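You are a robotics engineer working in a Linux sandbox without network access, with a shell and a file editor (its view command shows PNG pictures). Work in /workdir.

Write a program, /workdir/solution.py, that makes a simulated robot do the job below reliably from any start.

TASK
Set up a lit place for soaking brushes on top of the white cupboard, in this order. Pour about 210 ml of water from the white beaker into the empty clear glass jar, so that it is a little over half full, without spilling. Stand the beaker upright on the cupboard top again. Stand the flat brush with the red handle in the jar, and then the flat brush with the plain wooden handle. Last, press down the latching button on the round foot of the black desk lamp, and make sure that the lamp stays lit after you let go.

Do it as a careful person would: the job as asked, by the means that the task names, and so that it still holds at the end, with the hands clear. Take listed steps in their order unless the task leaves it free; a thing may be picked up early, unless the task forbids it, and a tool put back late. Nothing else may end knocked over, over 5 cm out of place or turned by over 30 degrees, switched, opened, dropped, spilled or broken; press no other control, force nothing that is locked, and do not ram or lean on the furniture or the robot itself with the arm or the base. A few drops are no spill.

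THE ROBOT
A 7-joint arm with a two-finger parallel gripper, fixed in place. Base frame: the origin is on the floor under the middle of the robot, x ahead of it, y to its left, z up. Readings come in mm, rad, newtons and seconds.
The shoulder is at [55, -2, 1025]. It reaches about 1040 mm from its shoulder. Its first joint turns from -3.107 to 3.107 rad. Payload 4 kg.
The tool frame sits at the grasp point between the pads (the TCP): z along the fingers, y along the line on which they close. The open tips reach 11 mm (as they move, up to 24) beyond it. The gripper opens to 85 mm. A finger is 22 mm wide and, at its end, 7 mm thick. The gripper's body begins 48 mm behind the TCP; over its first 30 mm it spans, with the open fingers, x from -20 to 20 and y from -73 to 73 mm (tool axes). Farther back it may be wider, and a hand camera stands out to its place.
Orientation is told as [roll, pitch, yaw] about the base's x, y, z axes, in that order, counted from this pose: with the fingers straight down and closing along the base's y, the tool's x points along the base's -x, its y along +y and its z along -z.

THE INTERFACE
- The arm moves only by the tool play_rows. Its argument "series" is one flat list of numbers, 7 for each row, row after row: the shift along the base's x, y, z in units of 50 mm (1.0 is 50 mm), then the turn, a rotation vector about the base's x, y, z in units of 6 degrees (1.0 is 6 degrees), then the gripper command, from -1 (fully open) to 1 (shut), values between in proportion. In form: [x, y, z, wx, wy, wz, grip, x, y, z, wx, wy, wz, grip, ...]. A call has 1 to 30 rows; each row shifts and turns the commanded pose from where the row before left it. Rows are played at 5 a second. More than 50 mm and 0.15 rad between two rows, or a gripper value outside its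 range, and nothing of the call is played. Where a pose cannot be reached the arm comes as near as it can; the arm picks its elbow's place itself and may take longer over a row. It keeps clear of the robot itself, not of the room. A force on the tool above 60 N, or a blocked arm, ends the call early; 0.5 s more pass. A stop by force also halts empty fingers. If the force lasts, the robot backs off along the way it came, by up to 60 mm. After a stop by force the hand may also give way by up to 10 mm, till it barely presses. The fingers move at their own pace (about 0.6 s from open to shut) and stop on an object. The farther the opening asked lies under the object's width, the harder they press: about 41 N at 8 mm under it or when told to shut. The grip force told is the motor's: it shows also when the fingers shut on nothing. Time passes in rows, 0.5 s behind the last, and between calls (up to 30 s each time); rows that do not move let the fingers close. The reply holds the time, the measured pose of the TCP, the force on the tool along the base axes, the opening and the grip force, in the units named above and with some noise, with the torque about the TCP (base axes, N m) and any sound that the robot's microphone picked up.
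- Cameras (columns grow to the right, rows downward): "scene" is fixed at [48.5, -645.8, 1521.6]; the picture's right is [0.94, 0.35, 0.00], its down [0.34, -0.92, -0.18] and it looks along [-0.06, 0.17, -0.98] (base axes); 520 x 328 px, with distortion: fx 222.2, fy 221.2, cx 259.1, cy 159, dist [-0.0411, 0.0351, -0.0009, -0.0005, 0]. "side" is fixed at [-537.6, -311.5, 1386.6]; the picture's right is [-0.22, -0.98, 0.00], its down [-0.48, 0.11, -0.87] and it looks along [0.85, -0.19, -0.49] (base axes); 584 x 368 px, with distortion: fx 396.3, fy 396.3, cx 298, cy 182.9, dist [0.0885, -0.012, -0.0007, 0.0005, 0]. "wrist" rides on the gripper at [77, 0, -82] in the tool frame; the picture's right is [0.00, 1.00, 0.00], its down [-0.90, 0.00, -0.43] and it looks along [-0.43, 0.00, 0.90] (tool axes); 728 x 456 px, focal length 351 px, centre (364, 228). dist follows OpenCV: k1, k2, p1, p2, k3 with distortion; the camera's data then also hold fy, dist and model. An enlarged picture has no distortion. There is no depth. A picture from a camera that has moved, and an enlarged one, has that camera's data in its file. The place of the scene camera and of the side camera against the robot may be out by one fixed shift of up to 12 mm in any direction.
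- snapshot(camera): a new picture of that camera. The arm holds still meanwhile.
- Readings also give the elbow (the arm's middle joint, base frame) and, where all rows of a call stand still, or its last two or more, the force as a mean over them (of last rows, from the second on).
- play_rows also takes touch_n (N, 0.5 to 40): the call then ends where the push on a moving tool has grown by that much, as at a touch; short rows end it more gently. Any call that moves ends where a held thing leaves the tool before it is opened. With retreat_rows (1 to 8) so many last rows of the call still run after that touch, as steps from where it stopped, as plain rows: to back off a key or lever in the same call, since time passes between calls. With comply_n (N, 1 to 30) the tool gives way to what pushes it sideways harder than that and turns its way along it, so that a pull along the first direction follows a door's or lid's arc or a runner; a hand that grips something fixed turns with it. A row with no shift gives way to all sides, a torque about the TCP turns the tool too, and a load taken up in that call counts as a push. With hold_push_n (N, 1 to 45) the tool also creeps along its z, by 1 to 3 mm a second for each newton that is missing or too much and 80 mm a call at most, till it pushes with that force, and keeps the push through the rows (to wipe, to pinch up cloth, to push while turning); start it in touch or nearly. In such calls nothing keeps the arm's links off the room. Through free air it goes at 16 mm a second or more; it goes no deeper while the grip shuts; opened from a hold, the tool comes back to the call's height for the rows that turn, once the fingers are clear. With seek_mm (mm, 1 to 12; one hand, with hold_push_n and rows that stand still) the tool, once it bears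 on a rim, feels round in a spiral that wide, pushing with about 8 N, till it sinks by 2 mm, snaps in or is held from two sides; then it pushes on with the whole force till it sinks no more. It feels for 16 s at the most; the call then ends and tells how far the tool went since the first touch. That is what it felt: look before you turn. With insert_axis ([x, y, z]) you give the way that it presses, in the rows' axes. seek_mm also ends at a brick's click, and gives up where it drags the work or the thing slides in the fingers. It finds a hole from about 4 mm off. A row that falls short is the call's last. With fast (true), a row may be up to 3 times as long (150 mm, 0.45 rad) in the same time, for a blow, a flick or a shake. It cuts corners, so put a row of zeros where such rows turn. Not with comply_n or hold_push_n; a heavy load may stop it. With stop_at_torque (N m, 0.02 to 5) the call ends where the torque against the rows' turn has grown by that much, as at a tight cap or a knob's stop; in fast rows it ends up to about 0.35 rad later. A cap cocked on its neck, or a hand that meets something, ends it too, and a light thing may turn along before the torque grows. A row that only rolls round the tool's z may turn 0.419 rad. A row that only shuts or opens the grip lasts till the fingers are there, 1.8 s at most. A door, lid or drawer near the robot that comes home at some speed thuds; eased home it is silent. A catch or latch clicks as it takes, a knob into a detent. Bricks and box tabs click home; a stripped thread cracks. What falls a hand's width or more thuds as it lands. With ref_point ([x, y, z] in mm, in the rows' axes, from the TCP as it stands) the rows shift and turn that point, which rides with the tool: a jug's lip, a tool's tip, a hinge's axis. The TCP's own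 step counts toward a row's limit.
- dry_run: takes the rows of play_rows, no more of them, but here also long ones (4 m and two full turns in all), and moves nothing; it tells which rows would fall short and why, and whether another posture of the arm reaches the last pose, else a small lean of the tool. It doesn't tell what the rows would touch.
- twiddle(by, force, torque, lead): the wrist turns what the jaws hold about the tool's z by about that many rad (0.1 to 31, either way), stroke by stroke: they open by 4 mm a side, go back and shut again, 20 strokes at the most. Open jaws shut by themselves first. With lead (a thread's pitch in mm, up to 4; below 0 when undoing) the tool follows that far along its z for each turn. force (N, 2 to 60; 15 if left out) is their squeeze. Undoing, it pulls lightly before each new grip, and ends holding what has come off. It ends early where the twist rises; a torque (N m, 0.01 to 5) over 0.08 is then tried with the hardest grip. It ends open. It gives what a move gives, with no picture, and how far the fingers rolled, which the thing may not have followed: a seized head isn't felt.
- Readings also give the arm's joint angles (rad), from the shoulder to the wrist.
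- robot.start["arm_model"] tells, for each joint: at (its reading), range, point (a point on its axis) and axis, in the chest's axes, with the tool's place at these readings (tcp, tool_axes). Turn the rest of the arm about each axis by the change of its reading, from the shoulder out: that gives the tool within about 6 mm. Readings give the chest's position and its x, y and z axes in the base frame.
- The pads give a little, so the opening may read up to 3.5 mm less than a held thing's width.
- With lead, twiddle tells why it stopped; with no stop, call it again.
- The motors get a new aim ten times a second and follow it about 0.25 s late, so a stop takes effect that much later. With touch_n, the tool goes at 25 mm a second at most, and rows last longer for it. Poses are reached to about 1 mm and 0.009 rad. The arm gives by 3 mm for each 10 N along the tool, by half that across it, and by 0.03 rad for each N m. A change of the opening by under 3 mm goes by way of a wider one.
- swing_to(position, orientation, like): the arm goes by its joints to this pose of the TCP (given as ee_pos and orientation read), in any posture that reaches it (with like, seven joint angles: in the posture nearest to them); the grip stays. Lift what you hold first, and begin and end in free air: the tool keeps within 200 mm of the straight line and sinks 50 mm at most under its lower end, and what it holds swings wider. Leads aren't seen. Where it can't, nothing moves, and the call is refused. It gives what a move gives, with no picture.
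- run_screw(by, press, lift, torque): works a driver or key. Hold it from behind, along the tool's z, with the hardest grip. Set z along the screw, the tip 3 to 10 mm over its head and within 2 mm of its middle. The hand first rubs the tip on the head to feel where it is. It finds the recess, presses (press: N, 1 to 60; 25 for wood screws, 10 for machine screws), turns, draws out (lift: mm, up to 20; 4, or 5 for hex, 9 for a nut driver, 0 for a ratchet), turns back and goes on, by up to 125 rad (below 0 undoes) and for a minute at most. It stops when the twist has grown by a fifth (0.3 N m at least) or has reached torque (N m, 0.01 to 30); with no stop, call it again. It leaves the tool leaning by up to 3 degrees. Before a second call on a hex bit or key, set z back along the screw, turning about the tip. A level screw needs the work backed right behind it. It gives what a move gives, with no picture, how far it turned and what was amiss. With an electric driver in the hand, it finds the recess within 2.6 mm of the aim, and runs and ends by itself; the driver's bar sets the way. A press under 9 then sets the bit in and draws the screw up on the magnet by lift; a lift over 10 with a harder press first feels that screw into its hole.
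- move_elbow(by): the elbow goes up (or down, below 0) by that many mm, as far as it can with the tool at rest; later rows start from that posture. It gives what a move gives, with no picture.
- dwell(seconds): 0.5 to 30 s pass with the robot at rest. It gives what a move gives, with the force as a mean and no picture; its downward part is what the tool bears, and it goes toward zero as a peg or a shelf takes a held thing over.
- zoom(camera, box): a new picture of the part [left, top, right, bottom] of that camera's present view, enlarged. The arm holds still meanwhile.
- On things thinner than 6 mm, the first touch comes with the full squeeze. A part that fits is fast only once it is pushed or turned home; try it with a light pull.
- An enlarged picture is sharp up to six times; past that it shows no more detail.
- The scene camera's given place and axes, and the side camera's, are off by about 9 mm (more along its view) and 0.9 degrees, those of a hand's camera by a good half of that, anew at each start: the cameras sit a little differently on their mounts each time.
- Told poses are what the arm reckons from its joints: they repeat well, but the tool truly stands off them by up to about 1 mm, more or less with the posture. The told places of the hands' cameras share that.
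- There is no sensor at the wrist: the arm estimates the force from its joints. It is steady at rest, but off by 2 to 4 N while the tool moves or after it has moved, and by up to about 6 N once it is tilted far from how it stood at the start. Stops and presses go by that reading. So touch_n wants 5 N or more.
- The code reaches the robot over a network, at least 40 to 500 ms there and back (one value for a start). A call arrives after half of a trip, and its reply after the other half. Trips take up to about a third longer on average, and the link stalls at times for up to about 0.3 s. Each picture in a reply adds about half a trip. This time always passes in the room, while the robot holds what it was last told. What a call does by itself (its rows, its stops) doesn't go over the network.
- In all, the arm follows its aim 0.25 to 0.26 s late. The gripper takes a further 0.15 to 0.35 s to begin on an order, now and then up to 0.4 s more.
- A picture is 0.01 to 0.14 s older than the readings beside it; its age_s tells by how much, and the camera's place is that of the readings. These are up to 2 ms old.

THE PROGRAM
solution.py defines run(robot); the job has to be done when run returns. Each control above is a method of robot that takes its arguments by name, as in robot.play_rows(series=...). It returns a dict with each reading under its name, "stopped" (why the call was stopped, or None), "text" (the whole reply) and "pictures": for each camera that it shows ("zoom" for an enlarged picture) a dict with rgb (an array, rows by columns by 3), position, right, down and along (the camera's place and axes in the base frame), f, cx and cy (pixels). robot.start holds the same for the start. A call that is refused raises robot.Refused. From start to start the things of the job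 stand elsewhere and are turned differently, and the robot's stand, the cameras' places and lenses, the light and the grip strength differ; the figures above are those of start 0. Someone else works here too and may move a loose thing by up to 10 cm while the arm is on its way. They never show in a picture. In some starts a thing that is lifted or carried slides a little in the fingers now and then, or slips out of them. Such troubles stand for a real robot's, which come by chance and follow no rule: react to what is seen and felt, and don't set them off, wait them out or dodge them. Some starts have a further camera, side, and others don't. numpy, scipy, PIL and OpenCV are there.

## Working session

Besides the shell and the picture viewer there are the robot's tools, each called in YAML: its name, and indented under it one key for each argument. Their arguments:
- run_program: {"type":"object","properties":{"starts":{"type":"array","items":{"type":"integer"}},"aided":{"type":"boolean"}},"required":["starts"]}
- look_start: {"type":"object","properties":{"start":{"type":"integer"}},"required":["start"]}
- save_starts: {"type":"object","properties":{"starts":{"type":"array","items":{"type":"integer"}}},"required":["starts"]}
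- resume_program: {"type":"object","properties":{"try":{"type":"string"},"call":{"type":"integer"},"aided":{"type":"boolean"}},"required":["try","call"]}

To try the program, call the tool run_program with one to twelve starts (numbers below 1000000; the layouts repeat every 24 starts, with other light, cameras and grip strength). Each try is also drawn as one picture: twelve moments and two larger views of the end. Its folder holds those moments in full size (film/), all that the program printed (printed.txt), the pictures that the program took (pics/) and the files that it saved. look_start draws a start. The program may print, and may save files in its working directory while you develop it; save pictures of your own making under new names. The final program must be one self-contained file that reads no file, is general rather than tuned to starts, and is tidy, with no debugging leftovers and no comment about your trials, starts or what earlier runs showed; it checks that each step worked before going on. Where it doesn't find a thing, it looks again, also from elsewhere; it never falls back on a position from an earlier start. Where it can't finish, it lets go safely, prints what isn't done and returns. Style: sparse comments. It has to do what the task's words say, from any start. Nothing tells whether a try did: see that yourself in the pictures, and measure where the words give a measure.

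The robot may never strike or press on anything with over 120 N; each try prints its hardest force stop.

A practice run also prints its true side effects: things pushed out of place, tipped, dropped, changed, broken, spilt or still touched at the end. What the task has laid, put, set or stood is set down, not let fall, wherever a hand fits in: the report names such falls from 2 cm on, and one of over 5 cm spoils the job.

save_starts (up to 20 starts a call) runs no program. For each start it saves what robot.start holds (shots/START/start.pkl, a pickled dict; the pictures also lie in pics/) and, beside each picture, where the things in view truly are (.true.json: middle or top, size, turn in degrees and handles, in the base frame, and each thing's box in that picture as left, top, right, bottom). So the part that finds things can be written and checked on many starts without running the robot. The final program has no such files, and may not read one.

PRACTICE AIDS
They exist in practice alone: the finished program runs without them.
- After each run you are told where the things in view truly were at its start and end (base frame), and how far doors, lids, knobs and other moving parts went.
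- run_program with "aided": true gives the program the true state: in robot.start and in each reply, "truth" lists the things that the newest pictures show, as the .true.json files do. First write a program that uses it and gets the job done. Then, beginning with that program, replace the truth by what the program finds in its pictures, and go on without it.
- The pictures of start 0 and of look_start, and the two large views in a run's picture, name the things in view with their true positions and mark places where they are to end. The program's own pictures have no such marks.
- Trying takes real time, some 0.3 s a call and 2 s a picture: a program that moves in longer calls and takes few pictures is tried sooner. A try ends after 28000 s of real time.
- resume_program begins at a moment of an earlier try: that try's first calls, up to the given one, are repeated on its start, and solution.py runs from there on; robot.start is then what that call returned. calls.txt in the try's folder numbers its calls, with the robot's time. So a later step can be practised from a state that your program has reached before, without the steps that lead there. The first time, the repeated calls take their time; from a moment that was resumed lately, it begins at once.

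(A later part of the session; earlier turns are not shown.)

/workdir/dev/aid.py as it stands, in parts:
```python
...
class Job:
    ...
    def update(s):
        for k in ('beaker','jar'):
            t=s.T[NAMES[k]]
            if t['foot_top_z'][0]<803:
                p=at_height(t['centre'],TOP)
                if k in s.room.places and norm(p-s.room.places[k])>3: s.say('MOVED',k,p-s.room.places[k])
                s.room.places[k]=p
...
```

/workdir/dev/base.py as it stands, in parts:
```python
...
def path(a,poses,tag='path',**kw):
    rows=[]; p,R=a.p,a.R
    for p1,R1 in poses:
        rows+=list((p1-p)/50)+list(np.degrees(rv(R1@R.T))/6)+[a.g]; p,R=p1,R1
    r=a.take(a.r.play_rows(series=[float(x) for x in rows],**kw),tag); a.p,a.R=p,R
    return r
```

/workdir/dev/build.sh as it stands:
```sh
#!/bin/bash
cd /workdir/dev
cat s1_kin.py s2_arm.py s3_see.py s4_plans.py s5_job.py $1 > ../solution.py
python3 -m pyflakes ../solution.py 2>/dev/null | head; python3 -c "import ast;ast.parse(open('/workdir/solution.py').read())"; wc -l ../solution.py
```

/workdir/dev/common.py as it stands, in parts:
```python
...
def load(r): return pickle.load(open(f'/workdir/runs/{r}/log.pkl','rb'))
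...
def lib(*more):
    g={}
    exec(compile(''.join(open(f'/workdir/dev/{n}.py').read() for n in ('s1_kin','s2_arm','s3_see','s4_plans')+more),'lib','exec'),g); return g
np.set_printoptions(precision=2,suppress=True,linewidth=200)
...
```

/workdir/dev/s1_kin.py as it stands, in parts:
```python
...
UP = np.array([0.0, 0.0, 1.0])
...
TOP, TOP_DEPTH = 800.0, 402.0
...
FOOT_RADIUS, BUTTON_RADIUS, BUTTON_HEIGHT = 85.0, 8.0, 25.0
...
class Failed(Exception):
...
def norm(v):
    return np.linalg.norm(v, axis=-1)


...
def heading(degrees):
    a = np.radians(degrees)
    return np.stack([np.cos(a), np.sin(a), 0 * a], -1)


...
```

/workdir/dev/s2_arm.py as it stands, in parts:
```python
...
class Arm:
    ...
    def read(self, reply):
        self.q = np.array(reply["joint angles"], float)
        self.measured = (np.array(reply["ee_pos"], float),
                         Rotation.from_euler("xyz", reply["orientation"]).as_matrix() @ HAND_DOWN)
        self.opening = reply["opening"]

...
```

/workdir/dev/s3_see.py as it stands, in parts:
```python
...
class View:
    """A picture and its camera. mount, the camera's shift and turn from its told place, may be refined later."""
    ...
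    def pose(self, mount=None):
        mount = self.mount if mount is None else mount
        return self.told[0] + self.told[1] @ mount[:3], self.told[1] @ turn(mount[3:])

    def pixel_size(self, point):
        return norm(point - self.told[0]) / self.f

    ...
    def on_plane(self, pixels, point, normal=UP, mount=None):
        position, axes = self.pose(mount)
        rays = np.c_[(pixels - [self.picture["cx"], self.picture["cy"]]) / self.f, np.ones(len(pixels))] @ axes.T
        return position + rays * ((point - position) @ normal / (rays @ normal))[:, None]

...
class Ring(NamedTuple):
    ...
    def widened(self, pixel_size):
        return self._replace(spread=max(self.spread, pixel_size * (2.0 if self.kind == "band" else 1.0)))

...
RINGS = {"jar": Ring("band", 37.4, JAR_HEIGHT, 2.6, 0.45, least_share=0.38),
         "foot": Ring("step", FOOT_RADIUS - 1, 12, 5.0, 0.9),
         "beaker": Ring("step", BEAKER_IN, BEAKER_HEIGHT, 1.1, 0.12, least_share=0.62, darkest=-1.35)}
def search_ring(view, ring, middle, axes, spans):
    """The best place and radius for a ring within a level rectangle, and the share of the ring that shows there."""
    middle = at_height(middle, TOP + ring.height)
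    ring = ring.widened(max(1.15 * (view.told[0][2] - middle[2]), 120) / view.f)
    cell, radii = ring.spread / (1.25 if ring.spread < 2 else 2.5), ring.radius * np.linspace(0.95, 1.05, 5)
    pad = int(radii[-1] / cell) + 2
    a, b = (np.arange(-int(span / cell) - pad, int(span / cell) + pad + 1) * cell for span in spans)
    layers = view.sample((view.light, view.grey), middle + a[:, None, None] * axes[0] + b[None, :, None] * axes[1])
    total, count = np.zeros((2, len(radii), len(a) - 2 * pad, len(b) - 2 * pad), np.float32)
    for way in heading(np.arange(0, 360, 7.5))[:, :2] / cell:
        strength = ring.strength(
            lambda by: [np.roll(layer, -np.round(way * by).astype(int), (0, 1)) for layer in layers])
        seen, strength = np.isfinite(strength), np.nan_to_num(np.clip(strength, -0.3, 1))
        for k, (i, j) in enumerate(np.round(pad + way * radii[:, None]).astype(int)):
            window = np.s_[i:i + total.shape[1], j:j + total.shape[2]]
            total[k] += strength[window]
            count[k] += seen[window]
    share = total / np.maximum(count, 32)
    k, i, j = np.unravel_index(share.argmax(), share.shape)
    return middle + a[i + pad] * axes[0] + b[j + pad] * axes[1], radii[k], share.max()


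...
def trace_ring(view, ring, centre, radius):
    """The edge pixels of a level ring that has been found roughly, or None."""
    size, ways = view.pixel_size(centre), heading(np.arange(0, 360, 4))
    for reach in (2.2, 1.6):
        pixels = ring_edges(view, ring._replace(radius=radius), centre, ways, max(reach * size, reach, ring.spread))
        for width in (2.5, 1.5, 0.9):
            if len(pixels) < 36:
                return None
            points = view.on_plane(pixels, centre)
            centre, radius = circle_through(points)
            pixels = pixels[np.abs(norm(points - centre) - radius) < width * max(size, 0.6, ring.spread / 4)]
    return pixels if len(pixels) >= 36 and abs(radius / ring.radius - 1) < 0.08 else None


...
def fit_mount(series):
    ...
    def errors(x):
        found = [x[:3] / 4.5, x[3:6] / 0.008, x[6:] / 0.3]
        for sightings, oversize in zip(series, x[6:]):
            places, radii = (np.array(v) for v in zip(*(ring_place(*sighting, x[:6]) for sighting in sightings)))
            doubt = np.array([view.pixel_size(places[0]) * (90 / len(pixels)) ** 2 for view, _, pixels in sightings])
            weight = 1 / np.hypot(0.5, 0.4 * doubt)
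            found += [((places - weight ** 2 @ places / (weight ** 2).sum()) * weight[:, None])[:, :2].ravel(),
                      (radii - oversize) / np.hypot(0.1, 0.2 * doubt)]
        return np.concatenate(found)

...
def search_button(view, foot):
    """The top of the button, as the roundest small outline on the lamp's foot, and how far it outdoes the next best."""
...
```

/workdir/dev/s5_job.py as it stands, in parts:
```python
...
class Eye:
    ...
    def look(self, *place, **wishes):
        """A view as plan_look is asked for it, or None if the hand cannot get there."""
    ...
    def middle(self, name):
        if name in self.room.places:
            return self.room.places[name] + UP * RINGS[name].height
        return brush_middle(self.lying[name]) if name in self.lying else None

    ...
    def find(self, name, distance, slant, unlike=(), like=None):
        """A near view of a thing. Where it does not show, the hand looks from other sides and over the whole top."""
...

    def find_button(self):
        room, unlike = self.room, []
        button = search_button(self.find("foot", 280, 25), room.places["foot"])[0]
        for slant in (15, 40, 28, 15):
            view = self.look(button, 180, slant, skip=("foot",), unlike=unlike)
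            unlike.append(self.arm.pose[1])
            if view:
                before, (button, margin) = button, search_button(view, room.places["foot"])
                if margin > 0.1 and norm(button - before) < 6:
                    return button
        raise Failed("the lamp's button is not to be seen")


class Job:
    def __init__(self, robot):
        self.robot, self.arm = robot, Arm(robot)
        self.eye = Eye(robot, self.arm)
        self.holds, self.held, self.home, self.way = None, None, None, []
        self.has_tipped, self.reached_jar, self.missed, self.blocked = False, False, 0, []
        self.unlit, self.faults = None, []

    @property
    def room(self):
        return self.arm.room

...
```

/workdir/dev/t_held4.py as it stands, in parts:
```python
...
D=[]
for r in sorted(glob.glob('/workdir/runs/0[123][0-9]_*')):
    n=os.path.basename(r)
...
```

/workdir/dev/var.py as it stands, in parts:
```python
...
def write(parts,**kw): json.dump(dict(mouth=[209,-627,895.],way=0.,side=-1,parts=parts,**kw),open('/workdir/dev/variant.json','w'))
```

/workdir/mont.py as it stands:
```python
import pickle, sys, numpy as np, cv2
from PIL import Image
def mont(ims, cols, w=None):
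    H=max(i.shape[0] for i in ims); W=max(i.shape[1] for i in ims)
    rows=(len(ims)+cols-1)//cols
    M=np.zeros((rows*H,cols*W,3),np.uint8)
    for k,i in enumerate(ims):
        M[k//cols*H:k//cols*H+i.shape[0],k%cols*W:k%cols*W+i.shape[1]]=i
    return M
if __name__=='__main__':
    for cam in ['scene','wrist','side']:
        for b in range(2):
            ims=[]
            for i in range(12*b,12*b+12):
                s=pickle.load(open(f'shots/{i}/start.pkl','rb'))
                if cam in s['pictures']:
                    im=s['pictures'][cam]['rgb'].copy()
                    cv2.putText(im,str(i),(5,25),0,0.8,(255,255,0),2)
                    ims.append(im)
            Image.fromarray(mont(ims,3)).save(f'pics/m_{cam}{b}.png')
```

View /workdir/pics/a.png

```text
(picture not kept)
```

```bash
cd /workdir/dev; grep -c "sharpness = ramp" s3_see.py; for r in 032_start157 026_start147; do sed -n '/> press_button/,$p' ../runs/$r/out.txt | grep -v search_ring | cut -c1-150 | head -40; done; cat t_show.py
```

```text
1
  249 > press_button 11
  249  > find_button 
  249   > find foot 280 25
  260    pic 34 call 134
  260    spot foot True [765.28  11.88 812.  ] 
  260   = find  -> V34 
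  260   = search_button V34 [765.28  11.88 800 -> ([804.88 -50.52 825.  ],0.06) 
  272   pic 35 call 140
  272   = search_button V35 [765.28  11.88 800 -> ([793.68  66.68 825.  ],0.01) 
  281   pic 36 call 143
  281   = search_button V36 [765.28  11.88 800 -> ([797.68  -9.72 825.  ],0.04) 
  289   pic 37 call 145
  289   = search_button V37 [765.28  11.88 800 -> ([712.08  -4.12 825.  ],0.16) 
  297   pic 38 call 147
  297   = search_button V38 [765.28  11.88 800 -> ([713.68  -3.32 825.  ],0.19) 
  297  = find_button  -> [713.68  -3.32 825.  ] 1.8s
  297  = plan_button [713.68  -3.32 825.  ] -> ((45,30),[-0.26  0.69  0.    1.42  2.53 -0.86 -1.73],-17.92) 
  298  play_rows call 148 at [691.3 -38.7 917.7] F [1.6, 0.7, -1.6] op 0.0 
  304  pic 39 call 150
  304  = search_button V39 [765.28  11.88 800 -> ([714.08  -4.52 825.  ],0.24) 
  307  play_rows call 151 at [711.2  -5.9 862.4] F [0.5, -0.3, -1.0] op 0.0 
  311  play_rows call 152 at [711.5  -6.4 848.9] F [1.7, 1.4, 2.0] op 0.0 stopped in row 16: the force on the tool changed by as much as was asked; th
  314 play_rows call 154 at [689.8 -27.2 921.7] F [1.0, -0.9, -2.1] op 0.0 
  318 pic 40 call 157
  318 = brightening V39 V40 -> 0.68 
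  318 > check_jar 
  320  play_rows call 158 at [689.3 -27.5 922.4] F [2.4, -0.5, -1.0] op 84.8 
  320  > standing red
  326   pic 41 call 161
  326   spot jar True [ 322.22 -392.29  895.  ] 
  326   = search_standing (V41) red [ 322.22 -39 -> (([ 339.11 -362.34  805.  ],[ 280.28 -461.05  968.69]),0.88) 
  326  = standing  -> ([ 339.11 -362.34  805.  ],[ 280.28 -461.05  968.69]) 
  326  > standing wood
  327   pic 42 call 163
  327   spot jar True [ 321.97 -392.35  895.  ] 
  327   = search_standing (V42) wood [ 321.97 -3 -> (([ 338.68 -391.56  805.  ],[ 283.63 -392.19  997.28]),0.79) 
  327  = standing  -> ([ 338.68 -391.56  805.  ],[ 283.63 -392.19  997.28]) 
  243 > press_button 11
  243  > find_button 
  243   > find foot 280 25
  250    pic 33 call 127
  250    spot foot True [ 838.44 -131.2   812.  ] 
  250   = find  -> V33 
  250   = search_button V33 [ 838.44 -131.2    -> ([ 898.04 -168.    825.  ],0.10) 
  257   pic 34 call 130
  257   = search_button V34 [ 838.44 -131.2    -> ([872.44 -79.6  825.  ],0.01) 
  269   pic 35 call 135
  269   = search_button V35 [ 838.44 -131.2    -> ([ 884.84 -180.    825.  ],0.16) 
  290   pic 36 call 141
  290   = search_button V36 [ 838.44 -131.2    -> ([ 784.84 -144.4   825.  ],0.33) 
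  300   pic 37 call 143
  300   = search_button V37 [ 838.44 -131.2    -> ([ 784.84 -144.    825.  ],0.21) 
  300  = find_button  -> [ 784.84 -144.    825.  ] 2.2s
  300  = plan_button [ 784.84 -144.    825. -> ((45,22),[-0.37  1.02  0.    0.65 -0.36  1.33  1.22],-15.30) 
  302  play_rows call 144 at [ 733.3 -131.2  910.7] F [0.1, 0.3, 1.4] op 0.0 
  308  pic 38 call 147
  308  = search_button V38 [ 838.44 -131.2    -> ([ 785.64 -144.    825.  ],0.36) 
  312  play_rows call 148 at [ 785.  -143.8  861.5] F [0.8, -0.5, -0.2] op 0.0 
  316  play_rows call 149 at [ 785.2 -144.8  847.8] F [-2.7, 1.6, 10.1] op 0.0  heard: click
  319 play_rows call 151 at [ 769.2 -160.3  926.3] F [1.6, 0.8, 1.1] op 0.0 
  323 pic 39 call 154
  323 = brightening V38 V39 -> 0.54 
  323 > check_jar 
  325  play_rows call 155 at [ 768.4 -160.7  926.1] F [1.2, 0.6, 1.2] op 85.3 
  325  > standing red
  329   pic 40 call 158
  329   spot jar True [ 577.44 -457.09  895.  ] 
  329   = search_standing (V40) red [ 577.44 -45 -> (([ 547.95 -466.34  805.  ],[ 631.5  -431.5   983.34]),0.75) 
  329  = standing  -> ([ 547.95 -466.34  805.  ],[ 631.5  -431.5   983.34]) 
  329  > standing wood
  330   pic 41 call 160
  330   spot jar True [ 578.01 -457.22  895.  ] 
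  330   = search_standing (V41) wood [ 578.01 -4 -> (([ 543.98 -455.07  805.  ],[ 645.92 -500.79  970.89]),0.78) 
  330  = standing  -> ([ 543.98 -455.07  805.  ],[ 645.92 -500.79  970.89]) 
import sys, pickle, numpy as np, cv2
log = pickle.load(open(f'../runs/{sys.argv[1]}/log.pkl','rb'))
ims = [log[int(i)][1]['rgb'] for i in sys.argv[2:]]
while len(ims) % 2: ims.append(ims[0]*0)
im = np.vstack([np.hstack(ims[i:i+2]) for i in range(0,len(ims),2)])
cv2.imwrite('../pics/a.png', im[...,::-1])
```

```bash
cd /workdir/dev; python3 t_show.py 032_start157 34 35 36 37 38 39; cp ../pics/a.png ../pics/b.png; python3 t_show.py 026_start147 33 34 35 36
```

```text
(no output)
```

View /workdir/pics/b.png

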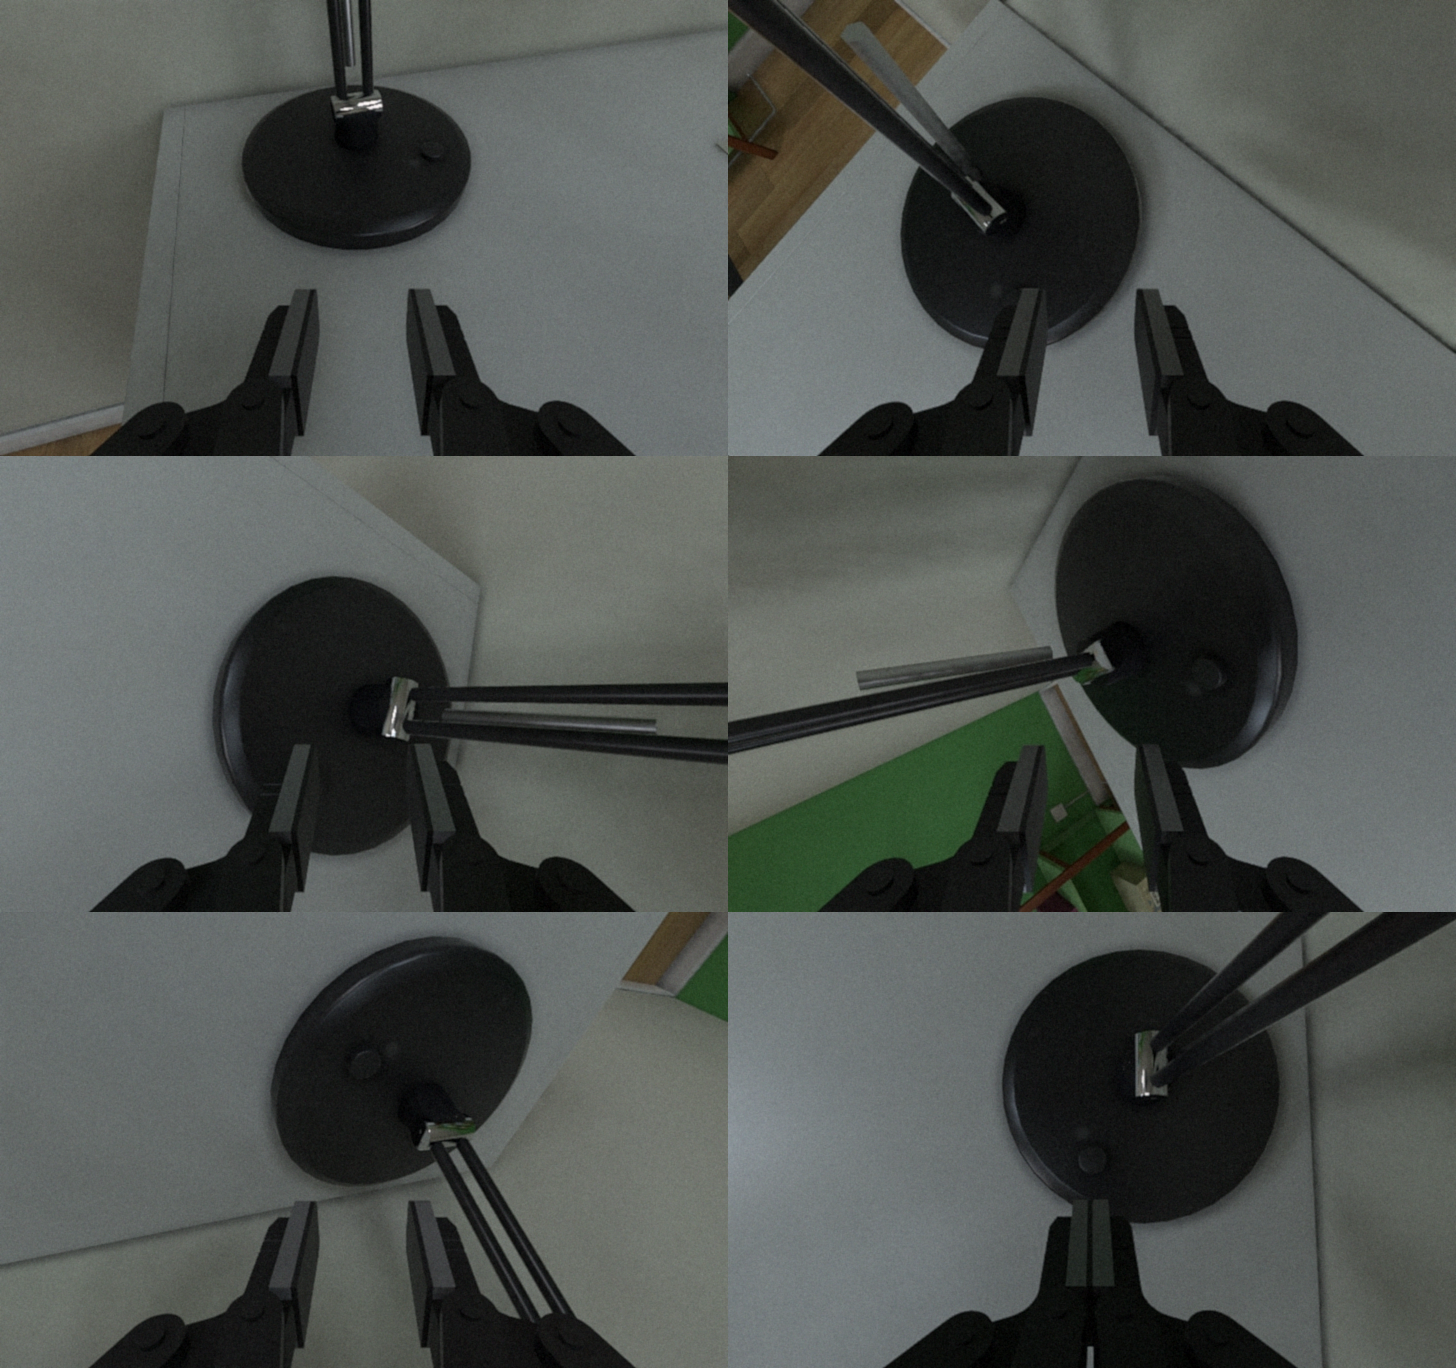

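```bash
cd /workdir/dev; python3 - <<'E'
s=open('s5_job.py').read()
old=s[s.index('    def find_button(self):'):s.index('class Job:')]
new='''    def find_button(self):
        """The button's top, once two views agree on it. While it is in doubt, the whole foot is kept in view."""
        view, foot, unlike = self.find("foot", 280, 25), self.room.places["foot"], []
        button, margin = search_button(view, foot)
        for slant in (15, 40, 28, 15, 35, 22):
            view = self.look(button if margin > 0.12 else foot + UP * BUTTON_HEIGHT, 180, slant, ("foot",), unlike)
            unlike.append(self.arm.pose[1])
            if view:
                before, (button, margin) = button, search_button(view, foot)
                if margin > 0.1 and norm(button - before) < 6:
                    return button
        raise Failed("the lamp's button is not to be seen")


'''
s=s.replace(old,new); open('s5_job.py','w').write(s)
E
./build.sh trace.py; sed -n '1,/> fill_jar/p' ../runs/032_start151/out.txt | grep -v search_ring | cut -c1-130 | head -70
```

```text
1809 ../solution.py
    0 > find_cupboard 
    0  = find_front (V) [  55.1     2.22 1 -> ([395.49  37.27 800.  ],[-0.7   0.71  0.  ]) 
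    0 > survey 
    0  > sweep (jar,beaker)
    7   pic 0 call 3
    7   spot foot False [717.28 -35.23 812.  ] 
    9   pic 1 call 5
    9   spot foot False [717.28 -35.23 812.  ] 
   12   pic 2 call 7
   12   spot foot True [734.25 -26.68 812.  ] 
   12   spot jar True [ 350.38 -439.18  895.  ] 
   12   spot beaker False None 
   12  = sweep  -> (V0,V1,V2) 2.6s
   12  = find_front (V0,V1,V2) [  55.1     -> ([309.7  -55.16 800.  ],[-0.71  0.71  0.  ]) 
   12  > find jar 190 8
   18   pic 3 call 10
   18   spot jar False [ 350.38 -439.18  895.  ] 
   24   pic 4 call 12
   24   spot jar True [ 332.2  -445.03  895.  ] 
   24  = find  -> V4 
   24  > find jar 240 30 (R)
   28   pic 5 call 14
   28   spot jar True [ 341.2  -447.02  895.  ] 
   28  = find  -> V5 
   28  > find beaker 190 8
   28   > sweep (beaker) 120 0
   30    pic 6 call 16
   30    spot foot True [734.27 -24.76 812.  ] 
   32    pic 7 call 18
   32    spot foot True [726.27 -22.76 812.  ] 
   35    pic 8 call 20
   35    spot foot True [734.55 -18.99 812.  ] 
   35    spot beaker True [ 241.81 -351.81  920.  ] 
   35   = sweep  -> (V6,V7,V8) 1.5s
   39   pic 9 call 22
   39   spot beaker False [ 241.81 -351.81  920.  ] 
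   45   pic 10 call 24
   45   spot beaker False [ 241.81 -351.81  920.  ] 
   45   > sweep (beaker) -50 60
   48    pic 11 call 26
   48    spot foot True [716.81 -37.75 812.  ] 
   50    pic 12 call 28
   50    spot foot False [716.81 -37.75 812.  ] 
   54    pic 13 call 30
   54    spot foot True [728.81 -21.75 812.  ] 
   54    spot beaker True [ 232.74 -357.61  920.  ] 
   54   = sweep  -> (V11,V12,V13) 1.9s
   62   pic 14 call 32
   62   spot beaker False [ 232.74 -357.61  920.  ] 
   66   pic 15 call 34
   66   spot beaker True [ 222.02 -374.21  920.  ] 
   66  = find  -> V15 4.0s
   66  > find beaker 240 30 (R)
   72   pic 16 call 36
   72   spot beaker True [ 237.59 -369.83  920.  ] 
   72  = find  -> V16 
   72  = fit_mount (((V0,band37,<(90, 2)> -> [  3.89   1.96 -16.18  -0.     0.01  -0.  ] 
   72  = find_front (V0,V1,V2) [  55.1     -> ([285.78 -64.13 800.  ],[-0.71  0.71  0.  ]) 
   72  spot foot True [730.22 -27.84 812.  ] 
   72  = search_brush V0 red [ 365.91 -247.1 -> (([525.19 -63.13 805.  ],R),0.77,True) 
   72  = search_brush V1 red [ 388.58 -224.4 -> (([524.57 -62.96 805.  ],R),0.84,True) 
   72  = search_brush V2 red [529.73 -83.09  -> (([525.57 -63.39 805.  ],R),0.84,True) 
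   72  spot red True [ 588.36 -139.96  805.  ] 
   72  = search_brush V0 wood [ 365.91 -247. -> (([ 424.41 -171.43  805.  ],R),0.78,True) 
   72  = search_brush V1 wood [ 388.58 -224. -> (([ 423.75 -171.43  805.  ],R),0.69,True) 
   72  = search_brush V2 wood [529.73 -83.09 -> (([ 424.33 -171.87  805.  ],R),0.73,True) 
   72  spot wood True [ 482.19 -253.04  805.  ] 
   72 > fill_jar 
```

```bash
cd /workdir/dev; python3 - <<'E'
from common import *
import glob,os
M=[]
D=pickle.load(open('held.pkl','rb'))
seen={}
for n,i,e in D: seen[n]=e[6]
M=np.array(list(seen.values())); np.set_printoptions(precision=4)
print(M.std(0),np.abs(M).max(0)); print(np.sort(M[:,2]).round(1))
E
grep -n "search_ring" ../runs/032_start151/out.txt | sed -n 1,40p | cut -c1-140
```

```text
[2.6276 3.1798 5.8549 0.0041 0.0042 0.0051] [ 6.3903  6.8346 16.1834  0.0091  0.0145  0.0154]
[-16.2 -12.  -11.3 -11.2  -9.5  -7.2  -7.   -6.3  -4.6  -4.5  -3.7  -3.4  -3.3  -2.8  -2.7  -2.6  -2.4  -2.2  -2.2  -2.   -1.6  -1.5  -0.7  -0.6  -0.5  -0.3   0.5   0.7   1.    1.4   2.1   2.1   2.5
   3.1   6.    6.1   6.2   6.4   7.4  10.7  10.7]
3:    0  = search_ring V step84 [ 337.14 -282 -> ([697.39 -54.93 812.  ],84.00,0.65) 
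4:    0  = search_ring V step84 [ 337.14 -282 -> ([727.17 -36.68 812.  ],86.10,0.88) 
5:    0  = search_ring V step84 [ 337.14 -282 -> ([717.28 -35.23 812.  ],84.00,0.97) 
9:    7   = search_ring V0 step84 [717.28 -35. -> ([725.28 -41.23 812.  ],81.90,0.41) 
12:    9   = search_ring V1 step84 [717.28 -35. -> ([ 665.28 -125.23  812.  ],81.90,0.22) 
15:   12   = search_ring V2 step84 [717.28 -35. -> ([735.28 -25.23 812.  ],84.00,0.97) 
17:   12   = search_ring V0 band37 [ 376.03 -24 -> ([ 350.14 -439.36  895.  ],35.53,0.78) 
18:   12   = search_ring V1 band37 [ 398.33 -22 -> ([646.83 -75.08 895.  ],38.33,0.16) 
19:   12   = search_ring V2 band37 [540.71 -80. -> ([ 181.6  -131.99  895.  ],35.53,0.11) 
21:   12   = search_ring V0 step45 [ 376.03 -24 -> ([ 249.8  -361.51  920.  ],42.75,0.44) 
22:   12   = search_ring V1 step45 [ 398.33 -22 -> ([ 245.89 -355.48  920.  ],42.75,0.59) 
23:   12   = search_ring V2 step45 [540.71 -80. -> ([ 286.57 -136.77  920.  ],45.00,0.38) 
29:   18   = search_ring V3 band37 [ 350.38 -43 -> ([ 344.14 -446.46  895.  ],35.53,0.31) 
32:   24   = search_ring V4 band37 [ 350.38 -43 -> ([ 331.66 -444.38  895.  ],35.53,0.42) 
37:   28   = search_ring V5 band37 [ 332.2  -44 -> ([ 341.56 -447.11  895.  ],35.53,1.00) 
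43:   30    = search_ring V6 step84 [734.25 -26. -> ([734.25 -26.68 812.  ],86.10,0.94) 
46:   32    = search_ring V7 step84 [734.27 -24. -> ([726.27 -22.76 812.  ],84.00,0.74) 
49:   35    = search_ring V8 step84 [726.27 -22. -> ([734.27 -18.76 812.  ],84.00,0.92) 
51:   35    = search_ring V6 step45 [ 431.96 -19 -> ([750.4   -1.56 920.  ],47.25,0.34) 
52:   35    = search_ring V7 step45 [ 453.14 -17 -> ([ 241.71 -352.87  920.  ],42.75,0.75) 
53:   35    = search_ring V8 step45 [592.81 -34. -> ([ 488.98 -155.03  920.  ],43.88,0.33) 
57:   39   = search_ring V9 step45 [ 241.81 -35 -> ([ 236.53 -365.01  920.  ],42.75,0.58) 
60:   45   = search_ring V10 step45 [ 241.81 -3 -> ([ 224.21 -362.37  920.  ],42.75,0.50) 
64:   48    = search_ring V11 step84 [734.55 -18 -> ([718.55 -34.99 812.  ],79.80,0.68) 
67:   50    = search_ring V12 step84 [716.81 -37 -> ([604.81 -55.75 812.  ],88.20,0.10) 
70:   54    = search_ring V13 step84 [716.81 -37 -> ([728.81 -21.75 812.  ],84.00,0.87) 
72:   54    = search_ring V11 step45 [ 311.16 -3 -> ([ 237.14 -362.43  920.  ],42.75,0.87) 
73:   54    = search_ring V12 step45 [ 332.08 -2 -> ([ 232.57 -357.05  920.  ],42.75,0.98) 
74:   54    = search_ring V13 step45 [ 474.25 -1 -> ([ 305.76 -337.3   920.  ],47.25,0.50) 
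78:   62   = search_ring V14 step45 [ 232.74 -3 -> ([ 235.38 -377.85  920.  ],45.00,0.52) 
81:   66   = search_ring V15 step45 [ 232.74 -3 -> ([ 221.3  -373.45  920.  ],42.75,0.64) 
86:   72   = search_ring V16 step45 [ 222.02 -3 -> ([ 238.74 -369.81  920.  ],42.75,0.69) 
91:   72  = search_ring V0 step84 [ 365.91 -24 -> ([722.16 -31.93 812.  ],79.80,0.43) 
92:   72  = search_ring V1 step84 [ 388.58 -22 -> ([719.39 -26.21 812.  ],81.90,0.21) 
93:   72  = search_ring V2 step84 [529.73 -83. -> ([730.51 -26.4  812.  ],86.10,0.93) 
107:   74    = search_ring V17 step45 [ 228.98 -3 -> ([ 228.1  -370.73  920.  ],45.00,1.00) 
113:   81    = search_ring V18 step45 [ 228.37 -3 -> ([ 227.49 -370.44  920.  ],45.00,1.00) 
122:   87   = search_ring V19 step45 [ 227.85 -3 -> ([ 226.97 -370.57  920.  ],45.00,0.89) 
133:   98   = search_ring V21 band37 [ 335.11 -4 -> ([ 334.07 -452.12  895.  ],37.40,0.94) 
149:  141    = search_ring V25 step45 [ 227.66 -3 -> ([ 226.78 -372.64  920.  ],45.00,0.95) 
```

```bash
cd /workdir/dev; cat > t_rad.py <<'E'
from common import *
import glob,os
src=''.join(open(f'/workdir/dev/{n}.py').read() for n in ('s1_kin','s2_arm','s3_see','s4_plans'))
O={};exec(src,O); N={}
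exec(src.replace("np.linspace(0.95, 1.05, 5)","(1+0.025*np.arange(-(SP:=int(np.clip(800/(view.told[0][2]-middle[2]),2,6))),SP+1))"),N); globals().update(N)
for r in sorted(glob.glob('/workdir/runs/0[123][0-9]_*')):
    n=os.path.basename(r)
    if n<'018' or not os.path.exists(r+'/log.pkl'): continue
    L=load(n); t=open(r+'/out.txt').read().split('> fill_jar')[0].splitlines()
    final=[e[6] for e in L if e[6].any()]
    if not final: continue
    out=[]; name=None
    for k,l in enumerate(t):
        if '> find ' in l: name=l.split('> find ')[1].split()[0]
        if ' pic ' in l and name:
            i=int(l.split()[2]); e=L[i]
            if 'sweep' in e[0]: continue
            v=View(e[1],np.zeros(6),e[3],e[4]); ring=RINGS[name]; mid=v.on_plane(np.array([[364,150.]]),UP*(TOP+ring.height))[0]
            a=O['search_ring'](v,ring,mid,np.eye(3),(115,115)); b=search_ring(v,ring,mid,np.eye(3),(115,115))
            h=v.told[0][2]-TOP-ring.height; exp=ring.radius*h/(v.pose(final[0])[0][2]-TOP-ring.height)
            if abs(a[1]-b[1])>.1 or abs(b[1]-exp)>1.2: out.append('%s%d h%.0f exp %.1f old %.1f %.2f new %.1f %.2f'%(name[0],i,h,exp,a[1],a[2],b[1],b[2]))
    if out: print(n,final[0][2].round(1),' | '.join(out))
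E
python3 t_rad.py
```

```text
026_start149 10.7 j3 h187 exp 39.9 old 39.3 0.54 new 40.2 0.95 | j4 h207 exp 39.7 old 39.3 0.70 new 40.2 0.92 | b5 h187 exp 48.0 old 47.2 0.88 new 48.4 0.94
032_start151 -16.2 j3 h183 exp 34.4 old 35.5 0.30 new 33.7 0.85 | j4 h228 exp 35.0 old 35.5 0.51 new 34.6 0.97 | b9 h184 exp 41.4 old 42.8 0.59 new 40.5 0.97 | b10 h228 exp 42.1 old 42.8 0.51 new 41.6 1.00 | b14 h183 exp 41.4 old 45.0 0.53 new 41.6 0.97 | b15 h227 exp 42.0 old 42.8 0.60 new 41.6 0.99 | b16 h204 exp 41.7 old 42.8 0.68 new 41.6 0.94
032_start153 -11.2 b5 h187 exp 42.6 old 42.8 0.96 new 41.6 0.98
032_start156 -12.0 j3 h187 exp 35.0 old 35.5 0.61 new 34.6 0.88 | b5 h188 exp 42.2 old 42.8 0.83 new 41.6 0.94 | b6 h207 exp 42.6 old 42.8 0.91 new 41.6 0.96
```

```bash
cd /workdir/dev; python3 - <<'E'
s=open('s3_see.py').read()
old='''    ring = ring.widened(max(1.15 * (view.told[0][2] - middle[2]), 120) / view.f)
    cell, radii = ring.spread / (1.25 if ring.spread < 2 else 2.5), ring.radius * np.linspace(0.95, 1.05, 5)
'''
new='''    height = max(view.told[0][2] - middle[2], 105)
    ring, sizes = ring.widened(1.15 * height / view.f), 2 if view.mount.any() else np.clip(900 // height, 2, 5)
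    cell, radii = ring.spread / (1.25 if ring.spread < 2 else 2.5), ring.radius * (1 + np.arange(-sizes, sizes + 1) / 40)
'''
assert old in s; s=s.replace(old,new)
old='''    size, ways = view.pixel_size(centre), heading(np.arange(0, 360, 4))
    for reach in (2.2, 1.6):'''
new='''    size, ways, rough = view.pixel_size(centre), heading(np.arange(0, 360, 4)), radius
    for reach in (2.2, 1.6):'''
assert old in s; s=s.replace(old,new)
s=s.replace("abs(radius / ring.radius - 1) < 0.08","abs(radius / rough - 1) < 0.05")
s=s.replace("found = [x[:3] / 4.5, x[3:6] / 0.008, x[6:] / 0.3]","found = [x[:3] / [4, 4, 7], x[3:6] / 0.007, x[6:] / 0.3]")
s=s.replace("    cell, radii = ring.spread / (1.25 if ring.spread < 2 else 2.5), ring.radius * (1 + np.arange(-sizes, sizes + 1) / 40)\n","    radii = ring.radius * (1 + np.arange(-sizes, sizes + 1) / 40)\n    cell = ring.spread / (1.25 if ring.spread < 2 else 2.5)\n")
open('s3_see.py','w').write(s)
E
./build.sh trace.py; awk 'length>120' s*_*.py | head
```

```text
1811 ../solution.py
```

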